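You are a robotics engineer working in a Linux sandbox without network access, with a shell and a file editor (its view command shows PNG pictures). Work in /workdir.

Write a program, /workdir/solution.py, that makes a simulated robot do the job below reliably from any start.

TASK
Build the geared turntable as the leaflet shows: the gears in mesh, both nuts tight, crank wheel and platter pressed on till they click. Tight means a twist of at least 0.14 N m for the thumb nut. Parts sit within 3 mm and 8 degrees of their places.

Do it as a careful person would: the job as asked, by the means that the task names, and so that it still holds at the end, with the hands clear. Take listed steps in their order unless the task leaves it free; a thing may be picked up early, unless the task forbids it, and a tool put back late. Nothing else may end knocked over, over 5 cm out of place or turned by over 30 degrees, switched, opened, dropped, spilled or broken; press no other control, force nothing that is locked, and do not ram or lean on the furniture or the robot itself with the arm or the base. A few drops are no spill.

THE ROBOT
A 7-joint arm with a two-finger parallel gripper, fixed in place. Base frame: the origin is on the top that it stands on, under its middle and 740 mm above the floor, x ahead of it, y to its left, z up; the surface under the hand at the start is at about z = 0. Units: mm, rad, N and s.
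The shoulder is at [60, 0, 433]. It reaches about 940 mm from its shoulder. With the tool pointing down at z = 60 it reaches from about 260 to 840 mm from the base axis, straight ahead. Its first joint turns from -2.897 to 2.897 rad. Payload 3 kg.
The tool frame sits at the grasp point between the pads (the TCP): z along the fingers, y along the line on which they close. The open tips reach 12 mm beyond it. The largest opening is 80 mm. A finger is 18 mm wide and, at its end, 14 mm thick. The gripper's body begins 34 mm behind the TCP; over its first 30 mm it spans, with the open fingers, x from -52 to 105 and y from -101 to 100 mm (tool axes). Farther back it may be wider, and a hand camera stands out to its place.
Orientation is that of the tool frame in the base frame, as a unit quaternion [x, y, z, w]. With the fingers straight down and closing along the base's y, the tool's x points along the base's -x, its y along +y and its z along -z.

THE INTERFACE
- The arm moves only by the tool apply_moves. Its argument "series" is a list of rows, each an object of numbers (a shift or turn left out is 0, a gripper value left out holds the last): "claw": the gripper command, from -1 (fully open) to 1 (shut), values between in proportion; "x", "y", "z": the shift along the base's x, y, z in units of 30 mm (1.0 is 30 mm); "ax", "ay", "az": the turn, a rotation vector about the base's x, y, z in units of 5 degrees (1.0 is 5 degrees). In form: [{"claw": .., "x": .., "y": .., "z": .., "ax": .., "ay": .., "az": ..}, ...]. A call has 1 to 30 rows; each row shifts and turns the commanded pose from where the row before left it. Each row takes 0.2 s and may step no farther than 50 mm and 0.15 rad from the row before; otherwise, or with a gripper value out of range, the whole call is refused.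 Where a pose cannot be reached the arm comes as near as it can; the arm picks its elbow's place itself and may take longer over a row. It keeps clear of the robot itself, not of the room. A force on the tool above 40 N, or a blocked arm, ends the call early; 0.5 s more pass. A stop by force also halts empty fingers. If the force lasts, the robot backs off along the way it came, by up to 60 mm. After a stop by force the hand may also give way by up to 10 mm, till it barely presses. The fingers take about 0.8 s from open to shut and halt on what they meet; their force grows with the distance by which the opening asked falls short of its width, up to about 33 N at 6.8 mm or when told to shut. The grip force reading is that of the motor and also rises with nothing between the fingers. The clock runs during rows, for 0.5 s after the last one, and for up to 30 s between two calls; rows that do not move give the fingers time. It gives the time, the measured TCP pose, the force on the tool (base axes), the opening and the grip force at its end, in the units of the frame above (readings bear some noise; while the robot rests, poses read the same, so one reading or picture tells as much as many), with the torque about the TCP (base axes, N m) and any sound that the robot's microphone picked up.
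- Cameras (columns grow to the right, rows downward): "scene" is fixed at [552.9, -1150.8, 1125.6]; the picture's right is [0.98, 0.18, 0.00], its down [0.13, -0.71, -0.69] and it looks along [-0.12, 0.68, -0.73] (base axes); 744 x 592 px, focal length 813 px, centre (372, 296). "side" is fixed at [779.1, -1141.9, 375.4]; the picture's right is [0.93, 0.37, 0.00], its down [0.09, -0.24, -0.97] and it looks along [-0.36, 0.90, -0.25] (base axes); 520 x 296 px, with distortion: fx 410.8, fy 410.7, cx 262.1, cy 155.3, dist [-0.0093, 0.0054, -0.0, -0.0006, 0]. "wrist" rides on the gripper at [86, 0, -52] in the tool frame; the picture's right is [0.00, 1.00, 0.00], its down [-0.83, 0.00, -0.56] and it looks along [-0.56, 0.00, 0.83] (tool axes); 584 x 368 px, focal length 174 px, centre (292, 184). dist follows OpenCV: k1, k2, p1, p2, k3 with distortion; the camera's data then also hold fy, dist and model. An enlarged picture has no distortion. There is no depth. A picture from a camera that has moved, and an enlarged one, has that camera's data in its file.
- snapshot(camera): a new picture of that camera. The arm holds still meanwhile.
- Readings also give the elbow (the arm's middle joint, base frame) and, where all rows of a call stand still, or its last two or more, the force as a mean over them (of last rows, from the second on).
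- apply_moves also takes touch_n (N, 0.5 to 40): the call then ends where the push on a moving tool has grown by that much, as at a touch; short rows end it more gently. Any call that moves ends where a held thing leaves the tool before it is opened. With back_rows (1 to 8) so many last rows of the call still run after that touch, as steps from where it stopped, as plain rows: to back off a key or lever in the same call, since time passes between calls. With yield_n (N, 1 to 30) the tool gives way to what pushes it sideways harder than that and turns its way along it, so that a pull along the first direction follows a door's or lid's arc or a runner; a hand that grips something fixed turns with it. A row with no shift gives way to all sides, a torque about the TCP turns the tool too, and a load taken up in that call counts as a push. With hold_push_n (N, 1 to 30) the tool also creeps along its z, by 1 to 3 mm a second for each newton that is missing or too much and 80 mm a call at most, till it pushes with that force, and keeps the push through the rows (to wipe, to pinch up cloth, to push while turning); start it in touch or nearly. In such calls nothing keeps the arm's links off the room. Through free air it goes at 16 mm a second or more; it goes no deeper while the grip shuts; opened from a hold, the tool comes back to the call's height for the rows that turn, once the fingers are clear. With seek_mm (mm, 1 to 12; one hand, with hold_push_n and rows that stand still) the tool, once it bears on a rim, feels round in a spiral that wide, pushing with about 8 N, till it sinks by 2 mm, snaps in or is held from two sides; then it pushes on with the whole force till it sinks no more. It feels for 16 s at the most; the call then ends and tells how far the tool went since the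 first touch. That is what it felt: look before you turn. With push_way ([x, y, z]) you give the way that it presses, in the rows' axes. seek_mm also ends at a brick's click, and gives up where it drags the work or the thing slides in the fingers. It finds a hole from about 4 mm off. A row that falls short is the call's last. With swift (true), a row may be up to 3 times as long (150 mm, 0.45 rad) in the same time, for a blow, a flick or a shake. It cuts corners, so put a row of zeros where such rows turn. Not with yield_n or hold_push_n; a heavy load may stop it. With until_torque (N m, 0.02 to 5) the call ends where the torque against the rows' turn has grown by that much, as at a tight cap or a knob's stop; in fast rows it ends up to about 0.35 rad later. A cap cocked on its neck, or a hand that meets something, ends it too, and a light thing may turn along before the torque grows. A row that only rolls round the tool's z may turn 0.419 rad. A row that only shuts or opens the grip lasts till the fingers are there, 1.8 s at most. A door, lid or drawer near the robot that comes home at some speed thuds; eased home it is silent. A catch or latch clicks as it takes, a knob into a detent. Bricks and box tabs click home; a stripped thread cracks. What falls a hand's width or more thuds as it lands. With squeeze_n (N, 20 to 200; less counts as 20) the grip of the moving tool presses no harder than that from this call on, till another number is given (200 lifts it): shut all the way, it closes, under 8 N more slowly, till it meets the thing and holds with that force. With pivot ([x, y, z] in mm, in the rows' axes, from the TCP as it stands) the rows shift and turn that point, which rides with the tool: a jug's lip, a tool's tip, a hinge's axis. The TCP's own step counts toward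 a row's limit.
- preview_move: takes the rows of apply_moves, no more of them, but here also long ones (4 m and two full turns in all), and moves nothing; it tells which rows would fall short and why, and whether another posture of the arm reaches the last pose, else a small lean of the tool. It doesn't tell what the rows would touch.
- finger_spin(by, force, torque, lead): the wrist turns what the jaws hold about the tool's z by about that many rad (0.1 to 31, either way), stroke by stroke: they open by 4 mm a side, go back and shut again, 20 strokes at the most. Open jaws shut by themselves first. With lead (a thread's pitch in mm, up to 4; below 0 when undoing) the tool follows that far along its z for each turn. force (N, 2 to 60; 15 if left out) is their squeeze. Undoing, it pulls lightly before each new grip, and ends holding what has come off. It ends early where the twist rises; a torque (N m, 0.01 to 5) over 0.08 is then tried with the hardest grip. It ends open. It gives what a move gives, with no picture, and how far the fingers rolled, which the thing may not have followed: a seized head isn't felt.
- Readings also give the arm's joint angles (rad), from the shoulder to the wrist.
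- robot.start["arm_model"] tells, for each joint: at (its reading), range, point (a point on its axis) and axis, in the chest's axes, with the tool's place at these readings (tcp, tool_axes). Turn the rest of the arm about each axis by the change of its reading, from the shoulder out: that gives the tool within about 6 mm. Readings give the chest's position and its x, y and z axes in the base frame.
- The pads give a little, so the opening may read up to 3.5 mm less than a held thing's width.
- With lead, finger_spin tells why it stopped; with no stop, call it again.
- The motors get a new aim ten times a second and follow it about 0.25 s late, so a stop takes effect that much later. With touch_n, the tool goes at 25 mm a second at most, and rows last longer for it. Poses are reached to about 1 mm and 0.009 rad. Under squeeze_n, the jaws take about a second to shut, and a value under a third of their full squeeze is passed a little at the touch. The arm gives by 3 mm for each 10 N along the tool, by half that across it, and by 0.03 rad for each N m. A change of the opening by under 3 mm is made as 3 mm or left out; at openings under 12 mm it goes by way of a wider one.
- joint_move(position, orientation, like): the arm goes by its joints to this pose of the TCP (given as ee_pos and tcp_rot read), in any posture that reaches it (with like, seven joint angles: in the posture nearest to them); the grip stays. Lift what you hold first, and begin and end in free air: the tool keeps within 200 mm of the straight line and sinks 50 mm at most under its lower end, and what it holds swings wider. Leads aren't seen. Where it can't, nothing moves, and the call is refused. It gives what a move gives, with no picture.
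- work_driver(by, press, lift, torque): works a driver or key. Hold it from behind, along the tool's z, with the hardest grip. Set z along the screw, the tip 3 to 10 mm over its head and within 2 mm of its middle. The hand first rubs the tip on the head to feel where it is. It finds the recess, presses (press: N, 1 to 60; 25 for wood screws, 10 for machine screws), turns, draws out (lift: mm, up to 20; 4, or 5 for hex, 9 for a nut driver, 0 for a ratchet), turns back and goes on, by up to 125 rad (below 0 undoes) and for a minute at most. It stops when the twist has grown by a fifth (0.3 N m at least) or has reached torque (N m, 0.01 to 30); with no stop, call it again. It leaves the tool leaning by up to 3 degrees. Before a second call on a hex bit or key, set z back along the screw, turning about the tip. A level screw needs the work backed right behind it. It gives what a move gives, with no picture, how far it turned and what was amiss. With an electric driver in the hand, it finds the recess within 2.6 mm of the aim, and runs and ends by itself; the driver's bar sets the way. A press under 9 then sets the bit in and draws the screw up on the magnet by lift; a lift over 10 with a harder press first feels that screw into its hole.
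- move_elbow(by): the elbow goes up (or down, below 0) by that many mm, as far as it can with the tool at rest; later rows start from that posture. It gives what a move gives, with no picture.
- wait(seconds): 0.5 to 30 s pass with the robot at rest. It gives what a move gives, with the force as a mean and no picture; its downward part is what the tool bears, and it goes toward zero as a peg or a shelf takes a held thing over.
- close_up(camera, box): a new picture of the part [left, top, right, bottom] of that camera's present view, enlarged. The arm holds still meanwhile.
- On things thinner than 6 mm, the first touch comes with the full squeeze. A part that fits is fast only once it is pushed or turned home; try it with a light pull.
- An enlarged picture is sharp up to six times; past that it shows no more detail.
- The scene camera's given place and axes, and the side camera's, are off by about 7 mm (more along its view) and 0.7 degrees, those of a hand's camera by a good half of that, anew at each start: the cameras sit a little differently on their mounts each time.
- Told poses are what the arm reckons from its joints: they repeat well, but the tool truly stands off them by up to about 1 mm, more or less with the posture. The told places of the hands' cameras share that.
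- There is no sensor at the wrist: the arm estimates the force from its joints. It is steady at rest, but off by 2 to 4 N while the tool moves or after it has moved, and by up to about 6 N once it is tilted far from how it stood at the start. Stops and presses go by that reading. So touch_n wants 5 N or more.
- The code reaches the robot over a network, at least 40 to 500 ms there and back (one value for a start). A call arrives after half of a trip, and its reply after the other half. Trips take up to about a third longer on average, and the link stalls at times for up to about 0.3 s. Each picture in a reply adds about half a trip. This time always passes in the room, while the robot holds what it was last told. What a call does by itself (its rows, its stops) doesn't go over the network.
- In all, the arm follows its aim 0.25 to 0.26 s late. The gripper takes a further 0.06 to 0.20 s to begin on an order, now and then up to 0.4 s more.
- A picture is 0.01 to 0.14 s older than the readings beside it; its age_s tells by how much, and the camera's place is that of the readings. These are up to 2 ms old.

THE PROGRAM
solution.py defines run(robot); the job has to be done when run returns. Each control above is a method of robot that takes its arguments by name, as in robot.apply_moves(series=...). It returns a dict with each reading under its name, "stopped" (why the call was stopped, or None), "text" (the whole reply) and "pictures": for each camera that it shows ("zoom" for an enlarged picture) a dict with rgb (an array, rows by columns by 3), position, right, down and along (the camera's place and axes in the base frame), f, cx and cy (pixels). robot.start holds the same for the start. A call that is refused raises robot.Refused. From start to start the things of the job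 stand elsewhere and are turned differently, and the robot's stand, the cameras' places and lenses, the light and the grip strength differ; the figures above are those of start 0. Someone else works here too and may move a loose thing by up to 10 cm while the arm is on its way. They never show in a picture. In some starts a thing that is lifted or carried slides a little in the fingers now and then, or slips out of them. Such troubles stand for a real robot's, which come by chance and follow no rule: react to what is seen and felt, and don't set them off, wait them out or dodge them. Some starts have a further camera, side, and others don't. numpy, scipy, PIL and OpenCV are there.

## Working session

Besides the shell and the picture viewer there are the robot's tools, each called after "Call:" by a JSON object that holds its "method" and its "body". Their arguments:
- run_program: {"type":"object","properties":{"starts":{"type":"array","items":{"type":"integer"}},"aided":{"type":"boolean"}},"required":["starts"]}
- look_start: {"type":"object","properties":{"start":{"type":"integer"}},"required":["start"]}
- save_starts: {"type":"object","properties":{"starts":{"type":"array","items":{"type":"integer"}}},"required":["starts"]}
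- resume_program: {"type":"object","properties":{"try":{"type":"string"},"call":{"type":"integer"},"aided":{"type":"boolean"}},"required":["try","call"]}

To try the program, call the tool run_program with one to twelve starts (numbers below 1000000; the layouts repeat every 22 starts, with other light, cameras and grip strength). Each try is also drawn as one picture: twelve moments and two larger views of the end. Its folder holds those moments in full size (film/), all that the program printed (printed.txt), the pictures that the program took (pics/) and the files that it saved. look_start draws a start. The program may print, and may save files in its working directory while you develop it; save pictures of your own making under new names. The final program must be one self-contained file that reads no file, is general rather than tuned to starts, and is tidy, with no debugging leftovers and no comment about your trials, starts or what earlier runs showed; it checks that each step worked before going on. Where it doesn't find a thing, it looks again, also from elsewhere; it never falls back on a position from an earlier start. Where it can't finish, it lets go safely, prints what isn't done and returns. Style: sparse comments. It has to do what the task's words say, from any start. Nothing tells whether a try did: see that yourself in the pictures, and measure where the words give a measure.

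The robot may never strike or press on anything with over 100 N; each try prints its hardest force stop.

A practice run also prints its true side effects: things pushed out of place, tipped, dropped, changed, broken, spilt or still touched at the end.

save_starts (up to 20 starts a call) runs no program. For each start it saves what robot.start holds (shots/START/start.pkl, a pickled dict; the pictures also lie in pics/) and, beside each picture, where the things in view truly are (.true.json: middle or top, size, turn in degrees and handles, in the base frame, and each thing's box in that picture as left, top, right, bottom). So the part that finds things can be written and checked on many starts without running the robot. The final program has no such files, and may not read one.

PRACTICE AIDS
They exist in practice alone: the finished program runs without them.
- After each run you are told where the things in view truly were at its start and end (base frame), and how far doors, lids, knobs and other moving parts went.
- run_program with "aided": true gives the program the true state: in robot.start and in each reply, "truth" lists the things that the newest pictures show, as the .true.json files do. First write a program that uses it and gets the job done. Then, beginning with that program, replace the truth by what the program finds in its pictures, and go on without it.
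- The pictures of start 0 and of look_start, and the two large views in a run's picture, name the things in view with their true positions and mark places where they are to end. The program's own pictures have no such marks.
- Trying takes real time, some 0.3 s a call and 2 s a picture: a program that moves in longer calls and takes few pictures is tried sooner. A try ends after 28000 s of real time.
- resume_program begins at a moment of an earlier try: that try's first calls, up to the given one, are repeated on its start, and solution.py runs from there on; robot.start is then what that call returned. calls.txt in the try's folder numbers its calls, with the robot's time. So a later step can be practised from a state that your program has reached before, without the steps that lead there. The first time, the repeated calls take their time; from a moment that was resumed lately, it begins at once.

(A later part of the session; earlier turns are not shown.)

```bash
cd /workdir; cat src/g_build.py src/h_run.py; cat dev/main4.py dev/keep.py dev/trace.py dev/main1.py dev/build.py dev/ed.py dev/lg.py dev/data.py
```

```text
# ---------------------------------------------------------------- building

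@dataclass
class Step:
    """A part, its seat in the base's axes and the height at which it meets its post."""
    kind: Kind
    x: float
    z: float
    entry: float


STEPS = [Step(BEARING, -54.75, 10, 43), Step(BEARING, -18.25, 10, 55),
         Step(SHORT_SPACER, 18.25, 10, 55), Step(LONG_SPACER, 54.75, 10, 43),
         Step(DRIVE_GEAR, -54.75, 17, 43), Step(DOUBLE_GEAR, -18.25, 17, 55),
         Step(DOUBLE_GEAR, 18.25, 26, 55), Step(PLATTER_GEAR, 54.75, 35, 43),
         Step(PILLAR, -92.75, 10, 64), Step(PILLAR, 92.75, 10, 64), Step(BRIDGE, 0, 45, 64),
         Step(NUT, -92.75, 50.5, 64), Step(NUT, 92.75, 50.5, 64),
         Step(CRANK, -54.75, 53, 64), Step(PLATTER, 54.75, 53, 64)]
MESHING = (DOUBLE_GEAR, PLATTER_GEAR)
WHEELS = (CRANK, PLATTER)
STARTED, SEATED = 3.8, 2.0
FIRM_PUSH = 32.0
TIGHT, RELAXED = 0.14, 0.7
LEAD, STROKE = 0.8 / (2 * PI), 3.6
HEX_SWEEP = np.arange(6, 67, 6) * DEG


class Builder(Bench):
    def __init__(self, robot):
        super().__init__(robot)
        self.tare, self.on_post, self.fast = 0.0, False, False

    def seat(self, step, z=None):
        return self.room.base.pose([step.x, 0, step.z if z is None else z])

    def fit_base(self, spread):
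        room = self.room
        view = self.eyes.look(room.base.pose(grid_of([-98, 98], [-40, 5], [10, 64])))
        others = room.built + ([Thing(self.held.kind, self.arm.pose @ self.held.pose)] if self.held else [])
        return match(view, room.base, grid_of(steps(spread, 0.7), steps(spread, 0.7), [0]),
                     grid_of([0], [0], steps(spread / 150, 0.006)), [0.7, 0.7, 0, 0, 0, 0.003], others=others)

    def view_seat(self, step):
        """Brings the empty hand over the seat and measures the base from there."""
        for _ in range(4):
            self.travel(Pose(self.seat(step, 125 if step.kind in WHEELS else 112), tool_axes(self.home_heading())))
            fit = self.fit_base(6)
            if fit.merit < 0.35:
                self.locate_base()
                continue
            ends = [(-90, 0, 0), (90, 0, 0)]
            change = norm(fit.pose(ends) - self.room.base.pose(ends), axis=1).max()
            self.room.move_base(fit.pose)
            if change < 2.5:
                return
        raise Trouble("the base can't be measured")

    def wanted_yaw(self, step):
        """The turn that the part must have on its seat, and the period of it."""
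        along, built = self.room.base.pose.yaw, self.room.built
        if step.kind in MESHING:
            tooth = built[-1].pose.yaw + 22.5 * DEG * (built[-1].kind is DOUBLE_GEAR)
            return along + PI - (tooth - along) / 2 + 7.5 * DEG, 15 * DEG
        if step.kind is BRIDGE:
            return along, PI
        if step.kind is CRANK:
            return next(t for t in built if t.kind is DRIVE_GEAR).pose.yaw, 60 * DEG
        return None, None

    def heading_for(self, kind):
        """Leaves the wrist room for the turns that this part needs."""
        return self.home_heading() - 33 * DEG * (kind in WHEELS)

    def aim_at(self, step, z):
        return self.tool_for(self.seat(step, z), self.heading_for(step.kind), *self.wanted_yaw(step))

    def above(self, z):
        """How far the held part's foot is above that height."""
        return (self.arm.pose @ self.held.pose).p[2] - self.room.base.pose.p[2] - z

    def push(self):
        return self.arm.force[2] - self.tare

    def lower(self, z, speed=10.0):
        """Lowers the held part till its foot is at that height or it touches."""
        if self.above(z) > 0.3:
            self.arm.line(self.arm.aim.shifted(-self.above(z) * UP), speed=speed, rest=2, touch_n=8)

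    def press(self, z, force, done=lambda: False):
        """Pushes on in small steps, till the foot is at that height or the push is that hard."""
        for _ in range(50):
            if self.above(z) < 0.5 or self.push() > force or done():
                break
            depth = min(self.above(z), np.clip((force + 3 - self.push()) / 4, 1, 2.5))
            if not self.arm.follow([self.arm.aim.shifted(-share * depth * UP) for share in (0.5, 1)], rest=2):
                break

    def ease(self):
        self.arm.follow([self.arm.aim.raised_to(self.arm.pose.p[2])], rest=1)

    def turn_in(self, angles):
        """Turns the part about its axis under a light push, till teeth or flats let it sink."""
        arm, level_before = self.arm, self.above(0)
        self.press(level_before - 2, 5)
        start = arm.aim
        axis = Pose((start @ self.held.pose).p, np.eye(3))
        for angle in angles:
            arm.line(axis @ flat_pose(0, 0, 0, angle) @ axis.inverse() @ start, speed=30, rest=2)
            self.press(level_before - 3, 5)
            if self.above(level_before) < -2:
                return

    def seek(self, width):
        """Feels round for the hole under a light push."""
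        self.arm.follow([self.arm.aim], rest=1, hold_push_n=10, seek_mm=width, push_way=[0, 0, -1])

    def thread_on(self, step):
        """Starts the held part over its post."""
        arm = self.arm
        self.travel(self.aim_at(step, step.entry + 16))
        for _ in range(3):
            self.check_hold()
            if self.fit_base(0).merit < 0.2:
                raise Trouble("the base is not where it was")
            over = self.aim_at(step, step.entry + 3)
            self.move(over, speed=40, rest=2)
            arm.settle(over)
            self.tare = arm.force[2]
            self.lower(step.entry - 6, speed=5)
            for sense in (1, -1):
                if step.kind in WHEELS and self.above(step.entry) > -STARTED:
                    self.turn_in(sense * HEX_SWEEP)
                    self.lower(step.entry - 6, speed=5)
                if sense > 0 and self.above(step.entry) > -STARTED:
                    self.seek(4)
            if self.above(step.entry) < -STARTED:
                self.on_post = True
                return
            self.take_off(step)
        raise Trouble(f"the {step.kind.name} does not find its post")

    def take_off(self, step):
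        self.move(self.arm.aim.shifted(-self.above(step.entry + 16) * UP), speed=25, rest=2)
        self.on_post = False

    def take_again(self, step, part):
        """Grips a part that is already on its post."""
        arm, grip = self.arm, step.kind.grips[0]
        heading = self.heading_for(step.kind)
        if grip.period:
            heading += wrap(part.pose.yaw + grip.turn - heading, grip.period)
        self.grasp = grasp_on(part, grip, heading)
        pose = self.grasp.pose
        self.travel(pose.raised_to(max(arm.aim.p[2], pose.p[2] + 30)))
        arm.open_to(self.grasp.opening)
        self.move(pose.shifted(25 * UP), rest=1)
        self.move(pose, speed=25, rest=2, touch_n=10)
        arm.settle(pose)
        self.tare = arm.force[2]
        arm.open_to(0)
        self.held, self.on_post = Thing(step.kind, arm.pose.inverse() @ part.pose), True
        if not self.holding():
            raise Trouble(f"the {step.kind.name} is not in the fingers")

    def stroke(self, angle, rate, squeeze=200, sink=0.0):
        """Turns the nut on, and goes back with open fingers."""
        arm = self.arm
        arm.open_to(0, squeeze)
        if not self.holding():
            raise Trouble("the nut is not in the fingers")
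        if sink:
            arm.follow([arm.aim.shifted(-sink * UP)])
        turned = arm.roll(angle, rate)
        arm.open_to(self.grasp.opening)
        if not (turned and arm.roll(-angle)):
            raise Trouble(f"the wrist was stopped ({arm.stopped})")

    def twist(self):
        """The twist that the nut bears under the hardest grip: a mean of noisy readings, less that of the open hand."""
        arm, means = self.arm, []
        for width, angle in ((0, 0.02), (self.grasp.opening, -0.02)):
            arm.open_to(width)
            readings = []
            for _ in range(25):
                arm.roll(angle)
                readings.append(arm.reply["torque"][2])
            means.append(np.mean(readings))
        # The pads relax before a reading is taken, so it shows only a share of the twist.
        return (means[0] - means[1]) / RELAXED

    def screw_down(self, step):
        """Runs the nut down under a light grip, or tightens it where it is down."""
        arm = self.arm
        self.lower(step.z, speed=5)
        left = max(self.above(step.z), 0)
        self.ease()
        arm.open_to(self.grasp.opening)
        over = Pose(self.seat(step, step.z + left + TIP + 3.5), tool_axes(split(arm.aim.R)[0]))
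        self.move(over, speed=20, rest=1)
        arm.settle(over)
        arm.roll((-1.0 if left < SEATED else -2.4) - arm.reply["joint angles"][6], 0.3)
        if left < SEATED:
            for _ in range(2):
                self.stroke(1.0, 0.1)
            self.fast = self.twist() > TIGHT
            if self.fast:
                return
            arm.roll(-1.4, 0.3)
        for rest in np.arange(max(left, 0.6) + 0.3, 0, -LEAD * STROKE):
            self.stroke(STROKE, 0.4, squeeze=20, sink=np.clip(rest - 0.6, 0, LEAD * STROKE))

    def snap_on(self, step):
        arm = self.arm
        self.lower(step.z)
        if self.above(step.z) > 4:
            self.turn_in(HEX_SWEEP)
            self.lower(step.z)
        if self.above(step.z) < 4:
            self.press(step.z - 3, FIRM_PUSH + 3, lambda: "snap" in arm.heard or "click" in arm.heard)
            self.press(step.z - 1, min(self.push() + 4, FIRM_PUSH))
        self.fast = "snap" in arm.heard or "click" in arm.heard

    def drive_home(self, step):
        if step.kind is NUT:
            self.screw_down(step)
        elif step.kind in WHEELS:
            self.snap_on(step)
        else:
            self.lower(step.z)
            if step.kind in MESHING and self.above(step.z) > 4:
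                self.turn_in(np.array([3, -3, 6, -6, 9, -9]) * DEG)
                self.lower(step.z)
            if step.kind is BRIDGE and self.above(step.z) > 4:
                self.seek(2)
                self.lower(step.z)
            self.press(step.z, FIRM_PUSH if step.kind is BEARING else 12 if self.above(step.z) < SEATED else 22)
            if step.kind is not BEARING and self.above(step.z) > 4:
                self.take_off(step)
                raise Trouble(f"the {step.kind.name} sticks on its post")
        self.let_go()

    def let_go(self):
        arm = self.arm
        self.ease()
        arm.open_to(min(self.grasp.grip.width + 12, 80))
        self.held, self.grasp, self.on_post = None, None, False
        self.move(arm.aim.shifted(15 * UP), speed=40)
        self.move(arm.aim.raised_to(max(arm.aim.p[2], 112)), speed=100, rest=2)
        arm.unwind()
        arm.open_to(80)
        self.right_elbow()

    def inspect(self, step):
        """The part as it sits on its post, or None."""
        guess = Thing(step.kind, Pose(self.seat(step), self.room.base.pose.R))
        view = self.eyes.look(np.vstack([guess.surround(8), self.seat(step, step.entry + 8)]))
        turns = grid_of([0], [0], [0]) if step.kind is BRIDGE else yaws_of(step.kind)
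        fit = match(view, guess, grid_of([0], [0], np.arange(-2, step.entry - step.z + 1, 0.6)), turns,
                    [0.25, 0.25, 2, 0, 0, 0.1 * (step.kind.period > 0)], others=self.room.built + [self.room.base])
        return fit if fit.merit > GOOD_FIT else None

    def free_hand(self):
        self.arm.aim = self.arm.pose
        if self.holding() and not self.on_post:
            self.set_aside()
        elif self.grasp:
            self.let_go()

    def recover(self, kind, doubtful):
        """Frees the hand and takes stock of the table again; a part that keeps giving trouble is taken for a fallen one."""
        room, place = self.room, self.arm.pose.p
        self.free_hand()
        self.arm.open_to(80)
        self.overlook(place)
        self.scan()
        room.loose = [t for t in room.loose if t.kind is not kind or
                      (t.merit > SURE_FIT and not (doubtful and norm((t.middle - place)[:2]) < 40))]
        if self.count(kind) < sum(step.kind is kind for step in STEPS[len(room.built):]):
            self.rescue(kind)

    def build(self, step):
        """Works at a step till the part is seen on its seat and, if it has to be, fastened."""
        self.fast, self.arm.heard = step.kind not in (NUT, *WHEELS), ""
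        troubles, tried, self.searched = [], False, []
        while len(troubles) < 12 and sum(isinstance(t, Missing) for t in troubles) < 2:
            try:
                self.workplace = self.seat(step)
                if troubles:
                    self.recover(step.kind, len(troubles) % 3 == 0)
                for _ in range(5):
                    self.view_seat(step)
                    part = self.inspect(step) if tried else None
                    if part and self.fast and part.pose.p[2] - self.seat(step)[2] < SEATED:
                        self.room.built.append(part)
                        return
                    if part:
                        self.take_again(step, part)
                    else:
                        self.fetch(step.kind)
                        tried = True
                        self.thread_on(step)
                    self.drive_home(step)
                raise Trouble(f"the {step.kind.name} does not get to its seat")
            except Trouble as trouble:
                troubles.append(trouble)
        raise troubles[-1]

    def withdraw(self):
        """Leaves the hand empty and well above the work."""
        for _ in range(3):
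            try:
                self.free_hand()
                self.move(self.arm.aim.raised_to(max(self.arm.aim.p[2], 200)), speed=100)
                return
            except Trouble as trouble:
                print(f"While clearing the hand: {trouble}.")


def run(robot):
    builder = Builder(robot)
    try:
        builder.survey()
        for step in STEPS:
            builder.build(step)
        print("The turntable is built.")
    except Trouble as trouble:
        left = ", ".join(step.kind.name for step in STEPS[len(builder.room.built):])
        print(f"Stopped because {trouble}. Not done: {left}.")
    builder.withdraw()
STARTS={483:0,457:1,465:2,426:3,485:4,432:5,551:6,121:7,107:8,505:9,269:10,506:11,6:12,547:13,444:14,493:15,59:16,484:17,238:18,447:19,228:20,362:21}
DROP_ONLY={1:[3,8,4,13,2,10,5,11],2:[8,4,14,3,10,0,7,11],5:[4,3,10,8,13,2,14,5],8:[8,3,4,2,7,14,10,11],10:[3,4,8,13,10,11,2,5],12:[4,8,3,14,2,13,0,10]}
ARMED=[None]
class Done(Exception): pass
class Inj(Proxy):
    def apply_moves(s,**k):
        rows=k['series']; f=Proxy.__getattr__(s,'apply_moves')
        if ARMED[0] is not None and len(rows)>5 and sum(abs(r.get('x',0))+abs(r.get('y',0)) for r in rows)>1:
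            n=min(ARMED[0],len(rows)-4); ARMED[0]=None
            rows=[dict(r) for r in rows[:n+3]]; rows[n]['claw']=-0.6 if B[0].arm.width<50 else -1
            arm=B[0].arm; arm.read(f(series=rows)); arm.aim=arm.pose; LOG('DROPPED '+B[0].held.kind.name+f' at {arm.pose.p.round()}'); B[0].held=None
            raise Trouble('injected')
        return f(**k)
def truths(kind): return str([(e['centre'],e['tilt']) for e in TRUTH[0] or [] if kind.name in e['name'] or e['tilt']>10 and 'leaf' not in e['name']])
_scan=Bench.scan
def scan(s,*a):
    _scan(s,*a)
    if sys._getframe(1).f_code.co_name in('recover','rescue'): LOG(f'  TRUE {truths(CUR[0].kind)} count{s.count(CUR[0].kind)} '+str([round(float(t.merit),2) for t in s.room.loose if t.kind is CUR[0].kind]))
Bench.scan=scan
CUR=[None]
def run(robot):
    b=B[0]=Builder(Inj(robot)); n=STARTS[int(robot.start['ee_pos'][0])]; rng=np.random.default_rng(n+SEED)
    todo=set(); only=n in DROP_ONLY; thread=b.thread_on
    def thread_on(step):
        if id(step) in todo: todo.remove(id(step)); ARMED[0]=int(rng.integers(2,9))
        elif only: b.set_aside(); raise Done()
        thread(step)
    b.thread_on=thread_on
    try:
        b.survey()
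        if only:
            b.inspect=lambda step: None
            for k in DROP_ONLY[n]:
                step=CUR[0]=STEPS[k]; todo.add(id(step)); b.wanted_yaw=lambda step:(None,None)
                try: b.build(step)
                except Done: LOG(f'OK {step.kind.name} {b.count(step.kind)}')
                except Trouble: LOG('GAVE UP '+step.kind.name); b.free_hand()
        else:
            todo|={id(STEPS[k]) for k in rng.choice(15,2,replace=False)}
            for step in STEPS: CUR[0]=step; b.build(step)
        b.withdraw()
    except Exception: print(traceback.format_exc()[-700:])
    print(len(b.room.built),'built; troubles',sum('TROUBLE' in l for l in LOGS),'t',b.arm.reply['time'])
    dump(b)
SEED=0
import pickle
SAVED=[]
np.set_printoptions(precision=2,suppress=True,linewidth=200)
def keep(tag,v,**k):
    SAVED.append(dict(tag=tag,rgb=cv2.imencode('.png',v.rgb)[1],f=v.f,cx=v.centre[0]+.5,cy=v.centre[1]+.5,tool=None if v.tool is None else (v.tool.p,v.tool.R),cam=(v.camera.p,v.camera.R),width=v.width,**k)); return v
def revive(robot):
    robot.start['pictures']={n:robot.snapshot(camera=n)['pictures'][n] for n in('wrist','scene')}
import traceback,time,sys
def trace(cls,name,fmt):
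    f=getattr(cls,name)
    def g(self,*a,**k):
        r=f(self,*a,**k)
        try: t=fmt(self,r,*a,**k)
        except Exception as e: t='FMT '+repr(e)
        if t: LOG(t)
        return r
    setattr(cls,name,g)
LOGS=[];B=[None];TRUTH=[None];NC=[0]
class Proxy:
    def __init__(s,r): s.r=r; s.start=r.start; s.Refused=r.Refused
    def __getattr__(s,n):
        def g(**k):
            NC[0]+=1; x=getattr(s.r,n)(**k)
            if x.get('pictures'): TRUTH[0]=x.get('truth')
            if n=='preview_move' and 'every row is in reach' not in x['text']: LOG('    preview '+x['text'][:170].replace('\n',' ')+f" q{np.round(B[0].arm.reply['joint angles'],2)}")
            return x
        return g
def LOG(t): LOGS.append(f"[{B[0].arm.reply['time']:.0f} c{NC[0]} v{len(SAVED)}] {t}")
def pv(P): return f'{P.p.round(1)} t{np.degrees(np.arcsin(P.R[:2,2])).round(1)} y{P.yaw/DEG:.1f}'
def tru(t):
    if not TRUTH[0]: return ''
    c=[e for e in TRUTH[0] if t.kind.name in e['name']]
    if not c: return ' T none'
    e=min(c,key=lambda e:norm(e['centre']-t.middle))
    return f" Terr{(t.middle-e['centre']).round(1)} y{e['yaw']:.0f} t{e['tilt']}"
KEYS={'stops so far','stopped','text','time','ee_pos','tcp_rot','wrist_force','mean force','torque','gripper_width','grasp_force','joint angles','elbow','pictures','truth','chest position','chest axes',"joints allow a turn about the tool's z of"}
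def on_call(s,r,name,**k):
    x={a:b for a,b in r.items() if a not in KEYS and not a.startswith('stopped')}
    st=r['stopped'] and r['stopped'].replace('the force on the tool changed by as much as was asked','touch').replace('stopped in ','').split('; the commanded')[0][:150]
    if st or x or name!='apply_moves': return f"   {sys._getframe(3).f_code.co_name}/{sys._getframe(4).f_code.co_name} {name if name!='apply_moves' else ''} {st} {x or ''} p{s.pose.p} F{s.force.round()} w{s.width}"
trace(Arm,'call',on_call)
def on_look(s,v,*a):
    b=B[0];keep(sys._getframe(2).f_code.co_name,v,held=b.held and (b.held.kind.name,b.held.pose.p,b.held.pose.R),truth=TRUTH[0],base=b.room.base and (b.room.base.pose.p,b.room.base.pose.R),built=[(t.kind.name,t.pose.p,t.pose.R) for t in b.room.built],call=NC[0],loose=[(t.kind.name,t.pose.p,t.pose.R) for t in b.room.loose])
trace(Eyes,'look',on_look)
def ti(s,*a):
    Exception.__init__(s,*a); LOG('TROUBLE '+str(a[0])[:200]+' @'+'<'.join(f.name for f in traceback.extract_stack()[::-1][1:12] if f.name not in('g','run','<module>','_run_code','_run_module_as_main')))
Trouble.__init__=ti
trace(Bench,'calibrate',lambda s,r:f'CAL {(WRIST_MOUNT.inverse()@s.eyes.mount).p} {turn_of((WRIST_MOUNT.inverse()@s.eyes.mount).R)*1e3} base {pv(s.room.base.pose)}')
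trace(Bench,'survey',lambda s,r:f'SURVEY leaflet {s.room.leaflet and s.room.leaflet.p.round()} n={len(s.room.loose)} '+' '.join(f'{t.kind.name[:3]}{t.kind.name.split()[-1][:2]}:{t.merit:.2f}' for t in s.room.loose))
trace(Bench,'line_up',lambda s,r,k:f'LINEUP {k.name} {pv(r[0].pose)} m{r[0].merit:.2f} lean{norm(split(r[1].pose.R)[1])/DEG:.0f} plain{r[1].plain}'+tru(r[0]))
trace(Bench,'seen_in_hand',lambda s,r,*a,**k:f'  hand {pv(r.pose)} m{r.merit:.2f} was {s.held.pose.p.round(1)} w{s.arm.width}'+tru(Thing(r.kind,s.arm.pose@r.pose)))
trace(Bench,'set_aside',lambda s,r:f'ASIDE')
trace(Builder,'recover',lambda s,r,*a:f'RECOVERED')
trace(Bench,'examine',lambda s,r,k,p:f'EXAMINE {k.name} at {p.round()} -> '+(f'{r.middle.round(1)} ax{r.pose.R[:,2].round(2)} m{r.merit:.2f}'+tru(r) if r else 'None'))
trace(Bench,'first_in_reach',lambda s,r,c,k:f'  grasp {r.pose.p.round()} z{r.pose.R[:,2].round(2)} open{r.opening:.0f}' if not r.plain else None)
def fb(s,r,spread):
    c=s.room.base.pose.inverse()@r.pose; return f'  base{spread} {c.p[:2].round(2)} {c.yaw/DEG:.2f} m{r.merit:.2f}'
trace(Builder,'fit_base',fb)
trace(Builder,'lower',lambda s,r,z,**k:f'  lower {z}: {s.above(z):.1f} F{s.push():.0f}')
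trace(Builder,'seek',lambda s,r,w:f'  SEEK foot{s.above(0):.1f} F{s.push():.0f}')
trace(Builder,'press',lambda s,r,z,f,*a:f'  press {z:.1f}: {s.above(z):.1f} F{s.push():.0f}/{f:.0f}')
trace(Builder,'stroke',lambda s,r,a,*x,**k:f"  STROKE {a} z{s.arm.pose.p[2]} F{s.arm.force.round()} q7 {s.arm.reply['joint angles'][6]}")
trace(Builder,'turn_in',lambda s,r,a:f'  TURNIN foot{s.above(0):.1f}')
trace(Builder,'twist',lambda s,r:f'  TWIST {r:.3f}')
trace(Builder,'inspect',lambda s,r,st:f'INSPECT {st.kind.name} '+(f'{(s.room.base.pose.local(r.pose.p)-[st.x,0,st.z]).round(2)} y{r.pose.yaw/DEG:.1f} m{r.merit:.2f}'+tru(r) if r else 'None'))
def dump(b):
    open('log.txt','w').write('\n'.join(LOGS)+'\n')
    r=b.room
    pickle.dump(dict(views=SAVED,base=r.base and (r.base.pose.p,r.base.pose.R),mount=(b.eyes.mount.p,b.eyes.mount.R),leaflet=r.leaflet and (r.leaflet.p,r.leaflet.R),
        loose=[(t.kind.name,t.pose.p,t.pose.R) for t in r.loose],built=[(t.kind.name,t.pose.p,t.pose.R) for t in r.built]),open('data.pkl','wb'))
_run=run;_bi=Builder.__init__
def bi(s,robot): _bi(s,robot); B[0]=s
Builder.__init__=bi
def run(robot):
    try: _run(Proxy(robot))
    except Exception: print(traceback.format_exc()[-600:])
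    print(len(B[0].room.built),'built; troubles',sum('TROUBLE' in l for l in LOGS),'t',B[0].arm.reply['time'])
    dump(B[0])
import sys,glob
s=''.join(open(f).read() for f in sorted(glob.glob('/workdir/src/*.py')))
open('/workdir/dev/lib.py','w').write(s)
for f in sys.argv[1:]: s+='\n\n'+open(f).read()
open('/workdir/solution.py','w').write(s)
def sub(p,old,new,cnt=1):
    s=open(p).read(); assert old in s,(p,old[:60]); open(p,'w').write(s.replace(old,new,cnt))
def span(p,a,b,new):
    s=open(p).read(); i=s.index(a); j=s.index(b,i) if b else len(s); open(p,'w').write(s[:i]+new+s[j:])
A,B_,C,D,E_,F,G,H=['/workdir/src/'+n for n in 'a_core.py b_view.py c_parts.py d_site.py e_plan.py f_bench.py g_build.py h_run.py'.split()]
import sys,re
run=sys.argv[1]; pat=sys.argv[2] if len(sys.argv)>2 else 'TROUBLE'
lo,hi=(map(int,sys.argv[3].split('-')) if len(sys.argv)>3 else (0,1e9))
for l in open(f'/workdir/runs/{run}/log.txt'):
    l=re.sub(r",? ?'stops so far': '[^']*'","",l.rstrip())
    if re.search(r"\S+/\S+  None \{\}",l): continue
    l=l.replace('it sank and bears again, or is held from two sides','sank').replace("'the tool went since the first touch': ",'').replace('the twist at the wrist rose to the torque asked for','twist').replace('the torque grew by the amount asked','torque')
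    m=re.match(r'\[(\d+) c(\d+)',l)
    if m and lo<=int(m[2])<=hi and re.search(pat,l): print(re.sub(' +',' ',l)[:190])
import sys; sys.path.insert(0,'/workdir/dev')
from lib import *
import pickle,json,glob
from sheet import sheet
np.set_printoptions(precision=2,suppress=True,linewidth=200)
K={k.name:k for k in SMALL_KINDS+[BRIDGE]}
class Lazy:
    def __init__(s,es,mount): s.es,s.mount=es,mount
    def __len__(s): return len(s.es)
    def tags(s,*t): return [i for i,e in enumerate(s.es) if e['tag'] in t]
    def __getitem__(s,i):
        e=s.es[i]; mount=s.mount
        tool=None if e['tool'] is None else Pose(*e['tool'])
        cam=Pose(*e['cam']) if tool is None or mount is None else tool@mount
        v=View(dict(rgb=cv2.imdecode(e['rgb'],1),f=e['f'],cx=e['cx'],cy=e['cy']),cam,tool,e.get('width',80)); v.tag=e['tag']; v.e=e; v.truth=e.get('truth')
        v.held=e.get('held') and Thing(K[e['held'][0]],Pose(*e['held'][1:]))
        v.base=e.get('base') and Thing(BASE,Pose(*e['base'])); v.built=[Thing(K[n],Pose(p,R)) for n,p,R in e.get('built',[])]
        return v
def load(path):
    if not path.endswith('.pkl'): path='/workdir/runs/'+path+'/data.pkl'
    d=pickle.load(open(path,'rb')); d['views']=Lazy(d['views'],Pose(*d['mount']) if 'mount' in d else None)
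    if d.get('base'): d['base']=Pose(*d['base'])
    return d
def draw(v,pts,col=(0,255,255),im=None,r=0):
    im=v.rgb.copy() if im is None else im
    for u in v.project(np.asarray(pts)[...,:3]).reshape(-1,2):
        if abs(u).max()<5000: cv2.circle(im,(int(round(u[0])),int(round(u[1]))),r,col,-1)
    return im
```

```bash
cd /workdir; ls runs | tr '\n' ' '; echo; for r in runs/03[456]*; do n=$(basename $r); echo "== $n: $(tail -1 $r/printed.txt 2>/dev/null | cut -c1-100)"; done
```

```text
003_start9 004_start9 005_start9 006_start9 007_start9 008_start9 009_start15 009_start17 009_start19 009_start2 010_start17 010_start19 010_start2 011_start2 012_start0 013_start2 014_start2 015_start2 016_start2 017_start2 018_start2 019_start2 020_start2 021_start2 022_start2 023_start2 024_start2 025_start2 026_start2 027_start0 027_start1 027_start3 027_start5 029_start0 029_start6 030_start1 030_start10 030_start11 030_start12 030_start13 030_start2 030_start3 030_start4 030_start5 030_start7 030_start8 030_start9 031_start9 032_start9 033_start9 034_start9 035_start14 035_start15 035_start16 035_start17 035_start3 035_start9 036_start0 036_start1 036_start10 036_start12 036_start14 036_start16 036_start18 036_start2 036_start20 036_start5 036_start6 036_start8 
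== 034_start9: [('bridge pillar', 27.0, 0, [10.0, 45.0]), ('thrust bearing', 14.0, 0, [10.0, 17.0]), ('bridge pilla
== 035_start14: 5 built; troubles 0 t 889.9
== 035_start15: 0 built; troubles 1 t 199.6
== 035_start16: 0 built; troubles 16 t 568.9
== 035_start17: 0 built; troubles 0 t 297.5
== 035_start3: 5 built; troubles 0 t 1003.8
== 035_start9: 5 built; troubles 0 t 806.3
== 036_start0: 11 built; troubles 14 t 1276.0
== 036_start1: 0 built; troubles 11 t 1299.5
== 036_start10: 0 built; troubles 11 t 1169.0
== 036_start12: 0 built; troubles 2 t 686.7
== 036_start14: 11 built; troubles 14 t 7278.9
== 036_start16: 15 built; troubles 4 t 2111.6
== 036_start18: 12 built; troubles 19 t 1940.0
== 036_start2: 0 built; troubles 10 t 928.6
== 036_start20: 12 built; troubles 27 t 4698.3
== 036_start5: 0 built; troubles 1 t 171.4
== 036_start6: 8 built; troubles 16 t 1994.2
== 036_start8: 0 built; troubles 18 t 1630.9
```

```bash
cd /workdir; cat dev/t22.py dev/t25.py dev/sheet.py; ls runs/036_start14; cat runs/036_start14/printed.txt | tail -5
```

```text
from data import *
import time
def room_of(d,v):
    r=Room(); r.base=v.base; r.built=v.built; r.leaflet=d['leaflet'] and Pose(*d['leaflet']); r.level=v.base.pose.p[2]
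    r.loose=[Thing(K[n],Pose(p,R)) for n,p,R in v.e['loose']]
    for t in r.loose:
        if t.kind is BRIDGE: r.rest=Thing(REST,t.pose.raised_to(0))
    return r
if __name__=='__main__':
  for run,kind,lo,hi in (('030_start4',LONG_SPACER,95,177),('030_start7',DOUBLE_GEAR,156,346)):
    d=load(run); V=d['views']
    for i in range(lo,hi):
        if V.es[i]['tag']!='scan': continue
        v=V[i]; r=room_of(d,v); t=time.time(); s=strays(v,r,kind)
        print(run,i,v.tag,v.tool.p.round(),[p.round() for p in s],f'{time.time()-t:.1f}s',len(r.loose))
    print([ (e['name'],e['centre'],e['tilt'],e['yaw']) for e in V[hi-1].truth or [] if kind.name in e['name']])
from t22 import *
import sys
rng=np.random.default_rng(int(sys.argv[1])); 
class FA: pass
TIPS={PILLAR:21.8,LONG_SPACER:29,SHORT_SPACER:41,NUT:65,DRIVE_GEAR:40}
def lying(kind,p,yaw,room):
    tilt=77*DEG if kind is DRIVE_GEAR else PI/2
    R=about_z(yaw)@turn([0,tilt,0]); t=Thing(kind,Pose(np.zeros(3),R)); t.pose=t.pose.shifted(at_height(p-t.middle,0)); t.pose=t.pose.shifted(UP*(room.level-t.pose(kind.hull)[:,2].min())); return t
rooms=[]
for s in (1,2,3,4,5,7,8,9,10,11,12,13):
    d=load(f'030_start{s}'); V=d['views']; i=V.tags('line_up')[0]; v=V[i]; rooms.append((s,d,v))
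    d['views']=None; v.rgb=None
stats=[]
for n in range(int(sys.argv[2])):
    s,d,v=rooms[rng.integers(len(rooms))]; r=room_of(d,v); kind=list(TIPS)[rng.integers(5)]
    cand=[t for t in r.loose if t.kind is kind]
    if not cand: continue
    src=cand[0]; r.loose.remove(src)
    for _ in range(100):
        p=src.pose.p+rng.uniform(0,0.8)*(r.base.pose.p-src.pose.p)+rng.normal(0,25,3)
        t=lying(kind,p,rng.uniform(0,2*PI),r)
        if r.distance(t.pose(kind.hull)).min()>0.2: break
    out=[]; t0=time.time()
    for rnd in range(3):
        r.fallen=t; gap=r.distance(t.pose(kind.hull),[t]).min()
        g=next(fallen_grasps(r,t),None)
        if not g: out.append(f'NOGRASP gap{gap:.0f} r{norm((t.middle-SHOULDER)[:2]):.0f} loc{r.base.pose.local(t.middle).round()}'); break
        b=Bench.__new__(Bench); b.arm=FA(); b.arm.aim=g.way[0]; b.room=r; b.held=held_by(g.pose,t); b.grasp=g; r.fallen=None
        dn=next(b.settings(),None)
        if not dn: out.append('NOSET'); break
        P=dn.pose@b.held.pose; out.append(f'[w{g.grip.width:.0f}/{g.opening:.0f} lean{np.degrees(np.arcsin(g.pose.R[2,0])):.0f}>{np.degrees(np.arcsin(dn.pose.R[2,0])):.0f} tilt{P.tilt/DEG:.0f} deep{b.held.middle[2]:.0f} drop{P(kind.hull)[:,2].min()-r.level:.1f}]')
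        if P.tilt/DEG<TIPS[kind]-3: out.append('UP'); break
        t=lying(kind,P.p,bearing_of(P.R[:,2]),r)
    print(s,kind.name,*out,f'{time.time()-t0:.0f}s',flush=True)
import sys
from PIL import Image, ImageDraw
def sheet(files,out,cols=4,scale=1.0):
    ims=[Image.open(f).convert('RGB') if isinstance(f,str) else Image.fromarray(f) for f in files]
    w=int(max(i.width for i in ims)*scale);h=int(max(i.height for i in ims)*scale)
    rows=(len(ims)+cols-1)//cols
    S=Image.new('RGB',(w*cols,h*rows))
    for k,i in enumerate(ims):
        if scale!=1: i=i.resize((int(i.width*scale),int(i.height*scale)),Image.LANCZOS)
        d=ImageDraw.Draw(i); t=files[k].split('/')[-1][:-4] if isinstance(files[k],str) else str(k)
        d.rectangle([0,0,6*len(t)+4,12],fill=(0,0,0)); d.text((2,0),t,fill=(255,255,0))
        S.paste(i,((k%cols)*w,(k//cols)*h))
    S.save(out)
if __name__=='__main__':
    sheet(sys.argv[4:],sys.argv[1],int(sys.argv[2]),float(sys.argv[3]))
calls.txt
data.pkl
film
film.png
log.txt
pics
printed.txt
solution.py
  File "solution.py", line 1811, in build
    raise Trouble(f"the {step.kind.name} does not get to its seat")
<run_path>.Trouble: the thumb nut does not get to its seat

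11 built; troubles 14 t 7278.9
```

```bash
cd /workdir; for r in runs/027* runs/029* runs/030* runs/035* runs/036*; do n=$(basename $r); python3 dev/lg.py $n 'TROUBLE|DROPPED' | grep -v injected | head -4 | sed "s/^/$n /" | cut -c1-150; done
```

```text
027_start0 [420 c331 v103] TROUBLE the part has moved in the fingers @check_hold<thread_on<build<run<<module><_run_code<_run_module_as_main
027_start0 [732 c566 v169] TROUBLE the bridge does not find its post @thread_on<build<run<<module><_run_code<_run_module_as_main
027_start0 [850 c656 v197] TROUBLE no bridge is to be seen @find<line_up<pick<fetch<build<run<<module><_run_code<_run_module_as_main
027_start0 [905 c701 v214] TROUBLE no bridge is to be seen @find<line_up<pick<fetch<build<run<<module><_run_code<_run_module_as_main
027_start1 [204 c227 v102] TROUBLE no thrust bearing is to be seen @find<line_up<pick<fetch<build<run<<module><_run_code<_run_module_as_main
027_start1 [254 c294 v141] TROUBLE no thrust bearing is to be seen @find<line_up<pick<fetch<build<run<<module><_run_code<_run_module_as_main
027_start1 [304 c360 v179] TROUBLE no thrust bearing is to be seen @find<line_up<pick<fetch<build<run<<module><_run_code<_run_module_as_main
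027_start1 [354 c426 v217] TROUBLE no thrust bearing is to be seen @find<line_up<pick<fetch<build<run<<module><_run_code<_run_module_as_main
027_start3 [132 c133 v57] TROUBLE the thrust bearing is no longer there @pick<fetch<build<run<<module><_run_code<_run_module_as_main
027_start3 [384 c380 v121] TROUBLE the drive gear does not stay in view @line_up<pick<fetch<build<run<<module><_run_code<_run_module_as_main
027_start3 [1042 c762 v226] TROUBLE there is no clear way @travel<inspect<build<run<<module><_run_code<_run_module_as_main
027_start3 [1052 c776 v226] TROUBLE there is no clear way @travel<overlook<locate_base<recover<build<run<<module><_run_code<_run_module_as_main
027_start5 [232 c228 v80] TROUBLE the long spacer is no longer there @pick<fetch<build<run<<module><_run_code<_run_module_as_main
027_start5 [845 c627 v185] TROUBLE the thumb nut can't be reached @plan<line_up<pick<fetch<build<run<<module><_run_code<_run_module_as_main
027_start5 [866 c648 v191] TROUBLE the thumb nut can't be reached @plan<line_up<pick<fetch<build<run<<module><_run_code<_run_module_as_main
027_start5 [887 c669 v197] TROUBLE the thumb nut can't be reached @plan<line_up<pick<fetch<build<run<<module><_run_code<_run_module_as_main
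029_start0 [1615 c837 v191] TROUBLE the thumb nut does not get to its seat @build
029_start6 [1895 c897 v247] TROUBLE the platter does not find its post @thread_on<build
030_start1 [1671 c1537 v200] TROUBLE the thumb nut does not get to its seat @build
030_start1 [3104 c2938 v225] TROUBLE the thumb nut does not get to its seat @build
030_start1 [4410 c4234 v239] TROUBLE the thumb nut does not get to its seat @build
030_start1 [5455 c5113 v252] TROUBLE the thumb nut does not get to its seat @build
030_start12 [134 c106 v62] TROUBLE the arm was stopped (stopped in row 4: the held thing left the tool; the commanded pose is now the measured one) @m
030_start12 [747 c501 v159] TROUBLE the part is not where it was gripped @check_hold<thread_on<build
030_start13 [1652 c1404 v206] TROUBLE the thumb nut does not get to its seat @build
030_start13 [3047 c2703 v240] TROUBLE the thumb nut does not get to its seat @build
030_start2 [90 c102 v56] TROUBLE the thrust bearing is no longer there @pick<fetch<build
030_start3 [86 c98 v56] TROUBLE the part is not where it was gripped @check_hold<pick<fetch<build
030_start3 [821 c721 v219] TROUBLE the thumb nut is no longer there @pick<fetch<build
030_start3 [1972 c1632 v245] TROUBLE the thumb nut does not get to its seat @build
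030_start3 [3206 c2909 v262] TROUBLE the thumb nut does not get to its seat @build
030_start4 [298 c252 v94] TROUBLE the arm was stopped (stopped in row 7: the held thing left the tool; the commanded pose is now the measured one) @mo
030_start4 [383 c362 v177] TROUBLE no long spacer is to be seen @find<line_up<pick<fetch<build
030_start4 [467 c469 v262] TROUBLE no long spacer is to be seen @find<line_up<pick<fetch<build
030_start7 [196 c164 v81] TROUBLE the part is not where it was gripped @check_hold<pick<fetch<build
030_start7 [575 c437 v156] TROUBLE the arm was stopped (stopped in row 6: the held thing left the tool; the commanded pose is now the measured one) @m
030_start7 [803 c690 v346] TROUBLE no double gear is to be seen @find<line_up<pick<fetch<build
030_start7 [1080 c996 v582] TROUBLE no double gear is to be seen @find<line_up<pick<fetch<build
030_start8 [1509 c1341 v188] TROUBLE the thumb nut does not get to its seat @build
030_start8 [2490 c2374 v203] TROUBLE the thumb nut does not get to its seat @build
030_start8 [3244 c3112 v221] TROUBLE the thumb nut does not get to its seat @build
030_start8 [4274 c4114 v236] TROUBLE the thumb nut does not get to its seat @build
030_start9 [1459 c1173 v229] TROUBLE the thumb nut does not get to its seat @build
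030_start9 [2711 c2254 v271] TROUBLE the thumb nut does not get to its seat @build
030_start9 [3510 c2926 v295] TROUBLE the thumb nut does not get to its seat @build
030_start9 [4122 c3422 v318] TROUBLE the thumb nut does not get to its seat @build
035_start15 [95 c100 v62] TROUBLE the long spacer is no longer there @pick<fetch<drop_test
035_start15 [125 c122 v67] DROPPED thrust bearing
035_start15 [175 c169 v89] DROPPED drive gear
035_start16 [144 c112 v67] DROPPED pillar
035_start16 [180 c138 v79] TROUBLE the pillar can't be reached @first_in_reach<stand_up<rescue<recover<drop_test
035_start16 [231 c171 v97] TROUBLE the pillar can't be reached @first_in_reach<stand_up<rescue<recover<drop_test
035_start16 [279 c200 v111] TROUBLE the pillar can't be reached @first_in_reach<stand_up<rescue<recover<drop_test
035_start17 [116 c107 v57] DROPPED double gear
035_start17 [165 c153 v78] DROPPED short spacer
035_start17 [272 c230 v104] DROPPED platter gear
036_start0 [427 c330 v104] TROUBLE the part is not where it was gripped @check_hold<pick<fetch<build
036_start0 [670 c519 v162] DROPPED pillar at [ 552. -294. 109.]
036_start0 [910 c694 v207] DROPPED thumb nut at [ 463. -192. 94.]
036_start0 [928 c713 v216] TROUBLE the thumb nut can't be reached @first_in_reach<line_up<pick<fetch<build
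036_start1 [83 c106 v61] DROPPED long spacer at [ 559. -206. 100.]
036_start1 [227 c225 v108] DROPPED pillar at [ 457. -126. 109.]
036_start1 [335 c320 v138] DROPPED drive gear at [ 473. -154. 109.]
036_start1 [576 c513 v196] DROPPED crank wheel at [ 478. -152. 102.]
036_start10 [95 c108 v64] DROPPED long spacer at [555. 231. 100.]
036_start10 [226 c223 v103] DROPPED drive gear at [450. 227. 108.]
036_start10 [352 c325 v132] DROPPED pillar at [487. 246. 110.]
036_start10 [454 c411 v160] DROPPED crank wheel at [405. 278. 102.]
036_start12 [132 c101 v57] DROPPED drive gear at [209. 357. 108.]
036_start12 [226 c167 v78] DROPPED pillar at [144. 596. 108.]
036_start14 [261 c222 v83] DROPPED short spacer at [ 525. -207. 95.]
036_start14 [356 c299 v109] TROUBLE the part is not where it was gripped @check_hold<pick<fetch<build
036_start14 [809 c644 v204] TROUBLE the arm was stopped (stopped in row 5: the held thing left the tool; the commanded pose is now the measured one) @
036_start14 [1433 c1146 v228] TROUBLE the thumb nut does not get to its seat @build
036_start16 [543 c371 v128] TROUBLE the double gear is no longer there @pick<fetch<build
036_start16 [669 c453 v156] DROPPED platter gear at [150. 492. 98.]
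036_start16 [853 c575 v196] DROPPED pillar at [ 91. 415. 110.]
036_start16 [1153 c771 v256] TROUBLE the part is not where it was gripped @check_hold<pick<fetch<build
036_start18 [124 c99 v57] TROUBLE the part is not where it was gripped @check_hold<pick<fetch<build
036_start18 [532 c368 v130] DROPPED double gear at [481. 222. 98.]
036_start18 [1262 c844 v224] DROPPED thumb nut at [593. 229. 94.]
036_start18 [1274 c862 v234] TROUBLE there is no clear way @travel<examine<fallen_in_view<rescue<recover<build
036_start2 [93 c111 v66] DROPPED pillar at [546. 162. 109.]
036_start2 [168 c188 v92] DROPPED drive gear at [577. 288. 108.]
036_start2 [241 c262 v117] DROPPED platter at [503. 166. 100.]
036_start2 [309 c330 v138] DROPPED long spacer at [521. 105. 100.]
036_start20 [298 c295 v105] DROPPED drive gear at [415. 226. 109.]
036_start20 [598 c569 v185] TROUBLE the pillar sticks on its post @drive_home<build
036_start20 [1032 c934 v246] TROUBLE the arm was stopped (stopped in row 4: the held thing left the tool; the commanded pose is now the measured one) 
036_start20 [1069 c976 v262] DROPPED thumb nut at [542. 230. 94.]
036_start5 [83 c103 v59] DROPPED drive gear at [444. 134. 108.]
036_start6 [457 c304 v112] TROUBLE the fingers met something @close_in<pick<fetch<build
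036_start6 [707 c468 v152] DROPPED double gear at [496. 185. 98.]
036_start6 [881 c584 v189] DROPPED pillar at [456. 229. 110.]
036_start6 [1060 c690 v219] TROUBLE the pillar sticks on its post @drive_home<build
036_start8 [82 c110 v64] DROPPED pillar at [547. 363. 112.]
036_start8 [189 c206 v97] DROPPED long spacer at [447. 256. 99.]
036_start8 [293 c304 v127] DROPPED drive gear at [524. 341. 108.]
036_start8 [419 c411 v160] DROPPED short spacer at [471. 282. 94.]
```

```bash
cd /workdir; for n in 036_start8 036_start2 036_start10 036_start6 036_start1 036_start0; do echo == $n; python3 dev/lg.py $n 'DROPPED|EXAMINE|GAVE|OK ' | awk '/DROPPED/{c=0} {c++; if (c<=3 || /GAVE|OK /) print}' | cut -c1-150; done
```

```text
== 036_start8
[82 c110 v64] DROPPED pillar at [547. 363. 112.]
[106 c137 v77] EXAMINE pillar at [426. 201. 10.] -> [420.8 204.9 6.2] ax[ 0.73 -0.69 0. ] m0.31 Terr[ 16.8 64.9 -11.8] y-57 t0
[120 c146 v80] EXAMINE pillar at [575. 348. 10.] -> [574.2 338.3 5.2] ax[ 0.64 0.77 -0. ] m0.36 Terr[ 59.2 -10.7 -10.8] y-61 t90
[167 c184 v90] OK pillar 1
[189 c206 v97] DROPPED long spacer at [447. 256. 99.]
[242 c255 v114] OK long spacer 1
[293 c304 v127] DROPPED drive gear at [524. 341. 108.]
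[317 c330 v139] EXAMINE drive gear at [568. 468. 10.] -> [574.5 467.4 11.1] ax[ 0.97 -0. -0.23] m0.93 Terr[0.5 0.4 1.1] y-98 t103
[396 c390 v154] OK drive gear 1
[419 c411 v160] DROPPED short spacer at [471. 282. 94.]
[442 c437 v172] EXAMINE short spacer at [498. 225. 10.] -> [493.4 226.4 17.4] ax[-0.45 0.2 0.87] m0.38 Terr[-4.6 4.4 10.4] y173 t90
[456 c446 v175] EXAMINE short spacer at [574. 346. 10.] -> [580.9 345. 7.2] ax[0.1 0.99 0.04] m0.32 Terr[ 82.9 123. 0.2] y173 t90
[1034 c1051 v530] GAVE UP short spacer
[1059 c1073 v536] DROPPED platter gear at [436. 279. 98.]
[1105 c1124 v554] OK platter gear 1
[1128 c1147 v560] DROPPED platter at [448. 236. 102.]
[1171 c1194 v576] OK platter 1
[1196 c1219 v583] DROPPED bridge at [482. 298. 92.]
[1220 c1249 v598] EXAMINE bridge at [481. 274. 10.] -> [469.1 255. 36.3] ax[-0.24 0.22 0.95] m0.09 Terr[-28.9 -24. 23.3] y-137 t180
[1250 c1287 v624] EXAMINE bridge at [524. 322. 10.] -> [513.5 306.2 57.7] ax[ 0.06 -0.18 0.98] m0.15 Terr[15.5 27.2 44.7] y-137 t180
[1419 c1551 v826] GAVE UP bridge
[1455 c1582 v835] DROPPED thumb nut at [546. 362. 94.]
[1479 c1611 v850] EXAMINE thumb nut at [500. 329. 10.] -> [499.4 329.3 21.1] ax[ 0.13 -0.99 -0.08] m0.90 Terr[0.4 0.3 1.1] y-174 t90
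[1522 c1644 v863] EXAMINE thumb nut at [501. 330. 10.] -> [499.2 329.1 21.1] ax[ 0.11 -0.99 -0.04] m0.91 Terr[0.2 0.1 1.1] y-174 t90
[1629 c1735 v895] OK thumb nut 1
== 036_start2
[93 c111 v66] DROPPED pillar at [546. 162. 109.]
[138 c155 v80] OK pillar 2
[168 c188 v92] DROPPED drive gear at [577. 288. 108.]
[218 c240 v111] OK drive gear 1
[241 c262 v117] DROPPED platter at [503. 166. 100.]
[285 c307 v132] OK platter 1
[309 c330 v138] DROPPED long spacer at [521. 105. 100.]
[354 c377 v155] OK long spacer 1
[377 c402 v165] DROPPED bridge at [551. 227. 91.]
[402 c429 v178] EXAMINE bridge at [554. 212. 10.] -> [561.5 201.4 4. ] ax[0. 0. 1.] m0.28 Terr[ -6.5 -12.6 -9. ] y-135 t0
[436 c466 v203] EXAMINE bridge at [536. 172. 10.] -> [564. 197.7 4.3] ax[0. 0. 1.] m0.36 Terr[ -4. -16.3 -8.7] y-135 t0
[660 c711 v368] GAVE UP bridge
[690 c733 v374] DROPPED thrust bearing at [502. 52. 91.]
[734 c777 v388] OK thrust bearing 2
[766 c805 v394] DROPPED platter gear at [538. 198. 99.]
[790 c829 v404] EXAMINE platter gear at [611. 223. 10.] -> [613.8 219.5 23.7] ax[ 0.36 -0.29 0.89] m0.91 Terr[-0.2 1.5 -0.3] y-3 t25
[860 c888 v420] OK platter gear 1
[882 c909 v426] DROPPED thumb nut at [515. 248. 94.]
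[926 c956 v444] OK thumb nut 2
== 036_start10
[95 c108 v64] DROPPED long spacer at [555. 231. 100.]
[122 c137 v79] EXAMINE long spacer at [523. 307. 10.] -> [521.8 306.2 7.2] ax[-0.68 0.74 -0.03] m0.91 Terr[ 0.8 -0.8 0.2] y-137 t90
[200 c197 v92] OK long spacer 1
[226 c223 v103] DROPPED drive gear at [450. 227. 108.]
[252 c248 v114] EXAMINE drive gear at [495. 202. 10.] -> [492.2 201.4 33.5] ax[-0.02 -0.01 1. ] m0.91 Terr[ 0.2 -0.6 0.5] y-21 t0
[326 c302 v126] OK drive gear 1
[352 c325 v132] DROPPED pillar at [487. 246. 110.]
[379 c352 v145] EXAMINE pillar at [395. 259. 10.] -> [392.4 254.9 10.4] ax[-0.07 -0.97 0.24] m0.30 Terr[-178.6 0.9 -16.6] y-7 t0
[393 c361 v148] EXAMINE pillar at [600. 201. 10.] -> [593.8 192.3 10.2] ax[-0.96 -0.14 0.24] m0.48 Terr[ 22.8 -61.7 -16.8] y-7 t0
[430 c390 v154] OK pillar 1
[454 c411 v160] DROPPED crank wheel at [405. 278. 102.]
[499 c454 v173] OK crank wheel 1
[526 c479 v182] DROPPED bridge at [500. 229. 92.]
[550 c502 v191] EXAMINE bridge at [475. 249. 10.] -> [488.5 250.8 4.7] ax[0. 0. 1.] m0.32 Terr[-14.5 -9.2 -8.3] y0 t180
[586 c536 v213] EXAMINE bridge at [ 656. -136. 10.] -> [ 678.2 -159.8 113.9] ax[ 0.3 -0.22 0.93] m-0.83 Terr[ 17.2 -449.8 95.9] y-34 t0
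[794 c751 v361] GAVE UP bridge
[824 c774 v368] DROPPED thumb nut at [535. 205. 94.]
[886 c833 v394] EXAMINE thumb nut at [588. 114. 10.] -> [587.7 114.1 8.1] ax[ 0.01 -0.13 -0.99] m0.96
[975 c891 v409] OK thumb nut 2
[999 c913 v416] DROPPED short spacer at [519. 223. 94.]
[1049 c964 v437] OK short spacer 1
[1072 c986 v444] DROPPED double gear at [482. 224. 98.]
[1097 c1011 v455] EXAMINE double gear at [485. 166. 10.] -> [485.6 164.2 14.4] ax[ 0.1 -0.22 0.97] m0.94
[1167 c1066 v469] OK double gear 2
== 036_start6
[707 c468 v152] DROPPED double gear at [496. 185. 98.]
[881 c584 v189] DROPPED pillar at [456. 229. 110.]
[916 c608 v199] EXAMINE pillar at [469. 225. 10.] -> [465. 223.2 25.2] ax[0.14 0.41 0.9 ] m0.27 Terr[ 1. 4.2 -1.8] y-127 t0
[934 c617 v202] EXAMINE pillar at [648. 203. 10.] -> [644.1 195.3 4.2] ax[1. 0.06 0.06] m0.47 Terr[180.1 -23.7 -22.8] y-127 t0
== 036_start1
[83 c106 v61] DROPPED long spacer at [ 559. -206. 100.]
[118 c148 v84] EXAMINE long spacer at [ 567. -147. 10.] -> [ 564.9 -147.9 12.9] ax[-0.04 0.03 1. ] m0.79 Terr[ 0.9 0.1 -0.1] y104 t0
[205 c203 v101] OK long spacer 1
[227 c225 v108] DROPPED pillar at [ 457. -126. 109.]
[250 c250 v119] EXAMINE pillar at [458. -96. 10.] -> [481.8 -95.4 19.8] ax[-0.37 0.9 0.24] m0.46 Terr[-9.2 -0.4 7.8] y163 t70
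[263 c259 v122] EXAMINE pillar at [ 569. -280. 10.] -> [ 556.3 -282.7 9.2] ax[-0.78 0.57 0.24] m0.50 Terr[ 65.3 -187.7 -2.8] y163 t70
[311 c296 v131] OK pillar 1
[335 c320 v138] DROPPED drive gear at [ 473. -154. 109.]
[359 c348 v152] EXAMINE drive gear at [ 431. -154. 10.] -> [ 432.9 -151.9 15.6] ax[0.73 0.69 0.02] m0.91 Terr[-0.1 1.1 -0.4] y-48 t88
[423 c385 v161] EXAMINE drive gear at [ 373. -190. 10.] -> [ 377.9 -186.9 9.5] ax[ 0.78 0.58 -0.24] m0.93 Terr[ 0.9 0.1 -0.5] y-46 t103
[552 c489 v188] OK drive gear 1
[576 c513 v196] DROPPED crank wheel at [ 478. -152. 102.]
[602 c540 v207] EXAMINE crank wheel at [ 437. -234. 10.] -> [ 437. -231.7 13. ] ax[-0.07 0.4 -0.92] m0.83 Terr[-0. 0.3 1. ] y93 t151
[702 c619 v222] OK crank wheel 1
[722 c641 v229] DROPPED short spacer at [ 525. -208. 94.]
[772 c692 v247] OK short spacer 1
[798 c718 v256] DROPPED bridge at [ 516. -192. 90.]
[823 c744 v266] EXAMINE bridge at [ 506. -154. 10.] -> [ 520.9 -166.7 3.8] ax[0. 0. 1.] m0.28 Terr[-11.1 3.3 -9.2] y-43 t0
[851 c772 v281] EXAMINE bridge at [ 488. -137. 10.] -> [ 517.5 -167.3 3.9] ax[0. 0. 1.] m0.30 Terr[-14.5 2.7 -9.1] y-43 t0
[1076 c1024 v440] GAVE UP bridge
[1105 c1049 v449] DROPPED double gear at [ 504. -183. 98.]
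[1128 c1073 v459] EXAMINE double gear at [ 499. -223. 10.] -> [ 498.8 -223.1 17.6] ax[ 0.07 -0.02 1. ] m0.94 Terr[ 0.8 -0.1 -0.4] y-10 t0
[1194 c1130 v476] OK double gear 2
[1255 c1193 v497] DROPPED thumb nut at [ 451. -125. 94.]
[1297 c1236 v510] OK thumb nut 1
== 036_start0
[670 c519 v162] DROPPED pillar at [ 552. -294. 109.]
[699 c544 v173] EXAMINE pillar at [ 388. -181. 10.] -> [ 388. -184.9 5. ] ax[ 0.66 -0.75 0.05] m0.44 Terr[-25. -24.9 -22. ] y158 t0
[714 c553 v176] EXAMINE pillar at [ 583. -339. 10.] -> [ 583.9 -339.3 6.1] ax[-0.76 0.65 0. ] m0.85 Terr[ 1.9 0.7 -0.9] y-130 t90
[910 c694 v207] DROPPED thumb nut at [ 463. -192. 94.]
```

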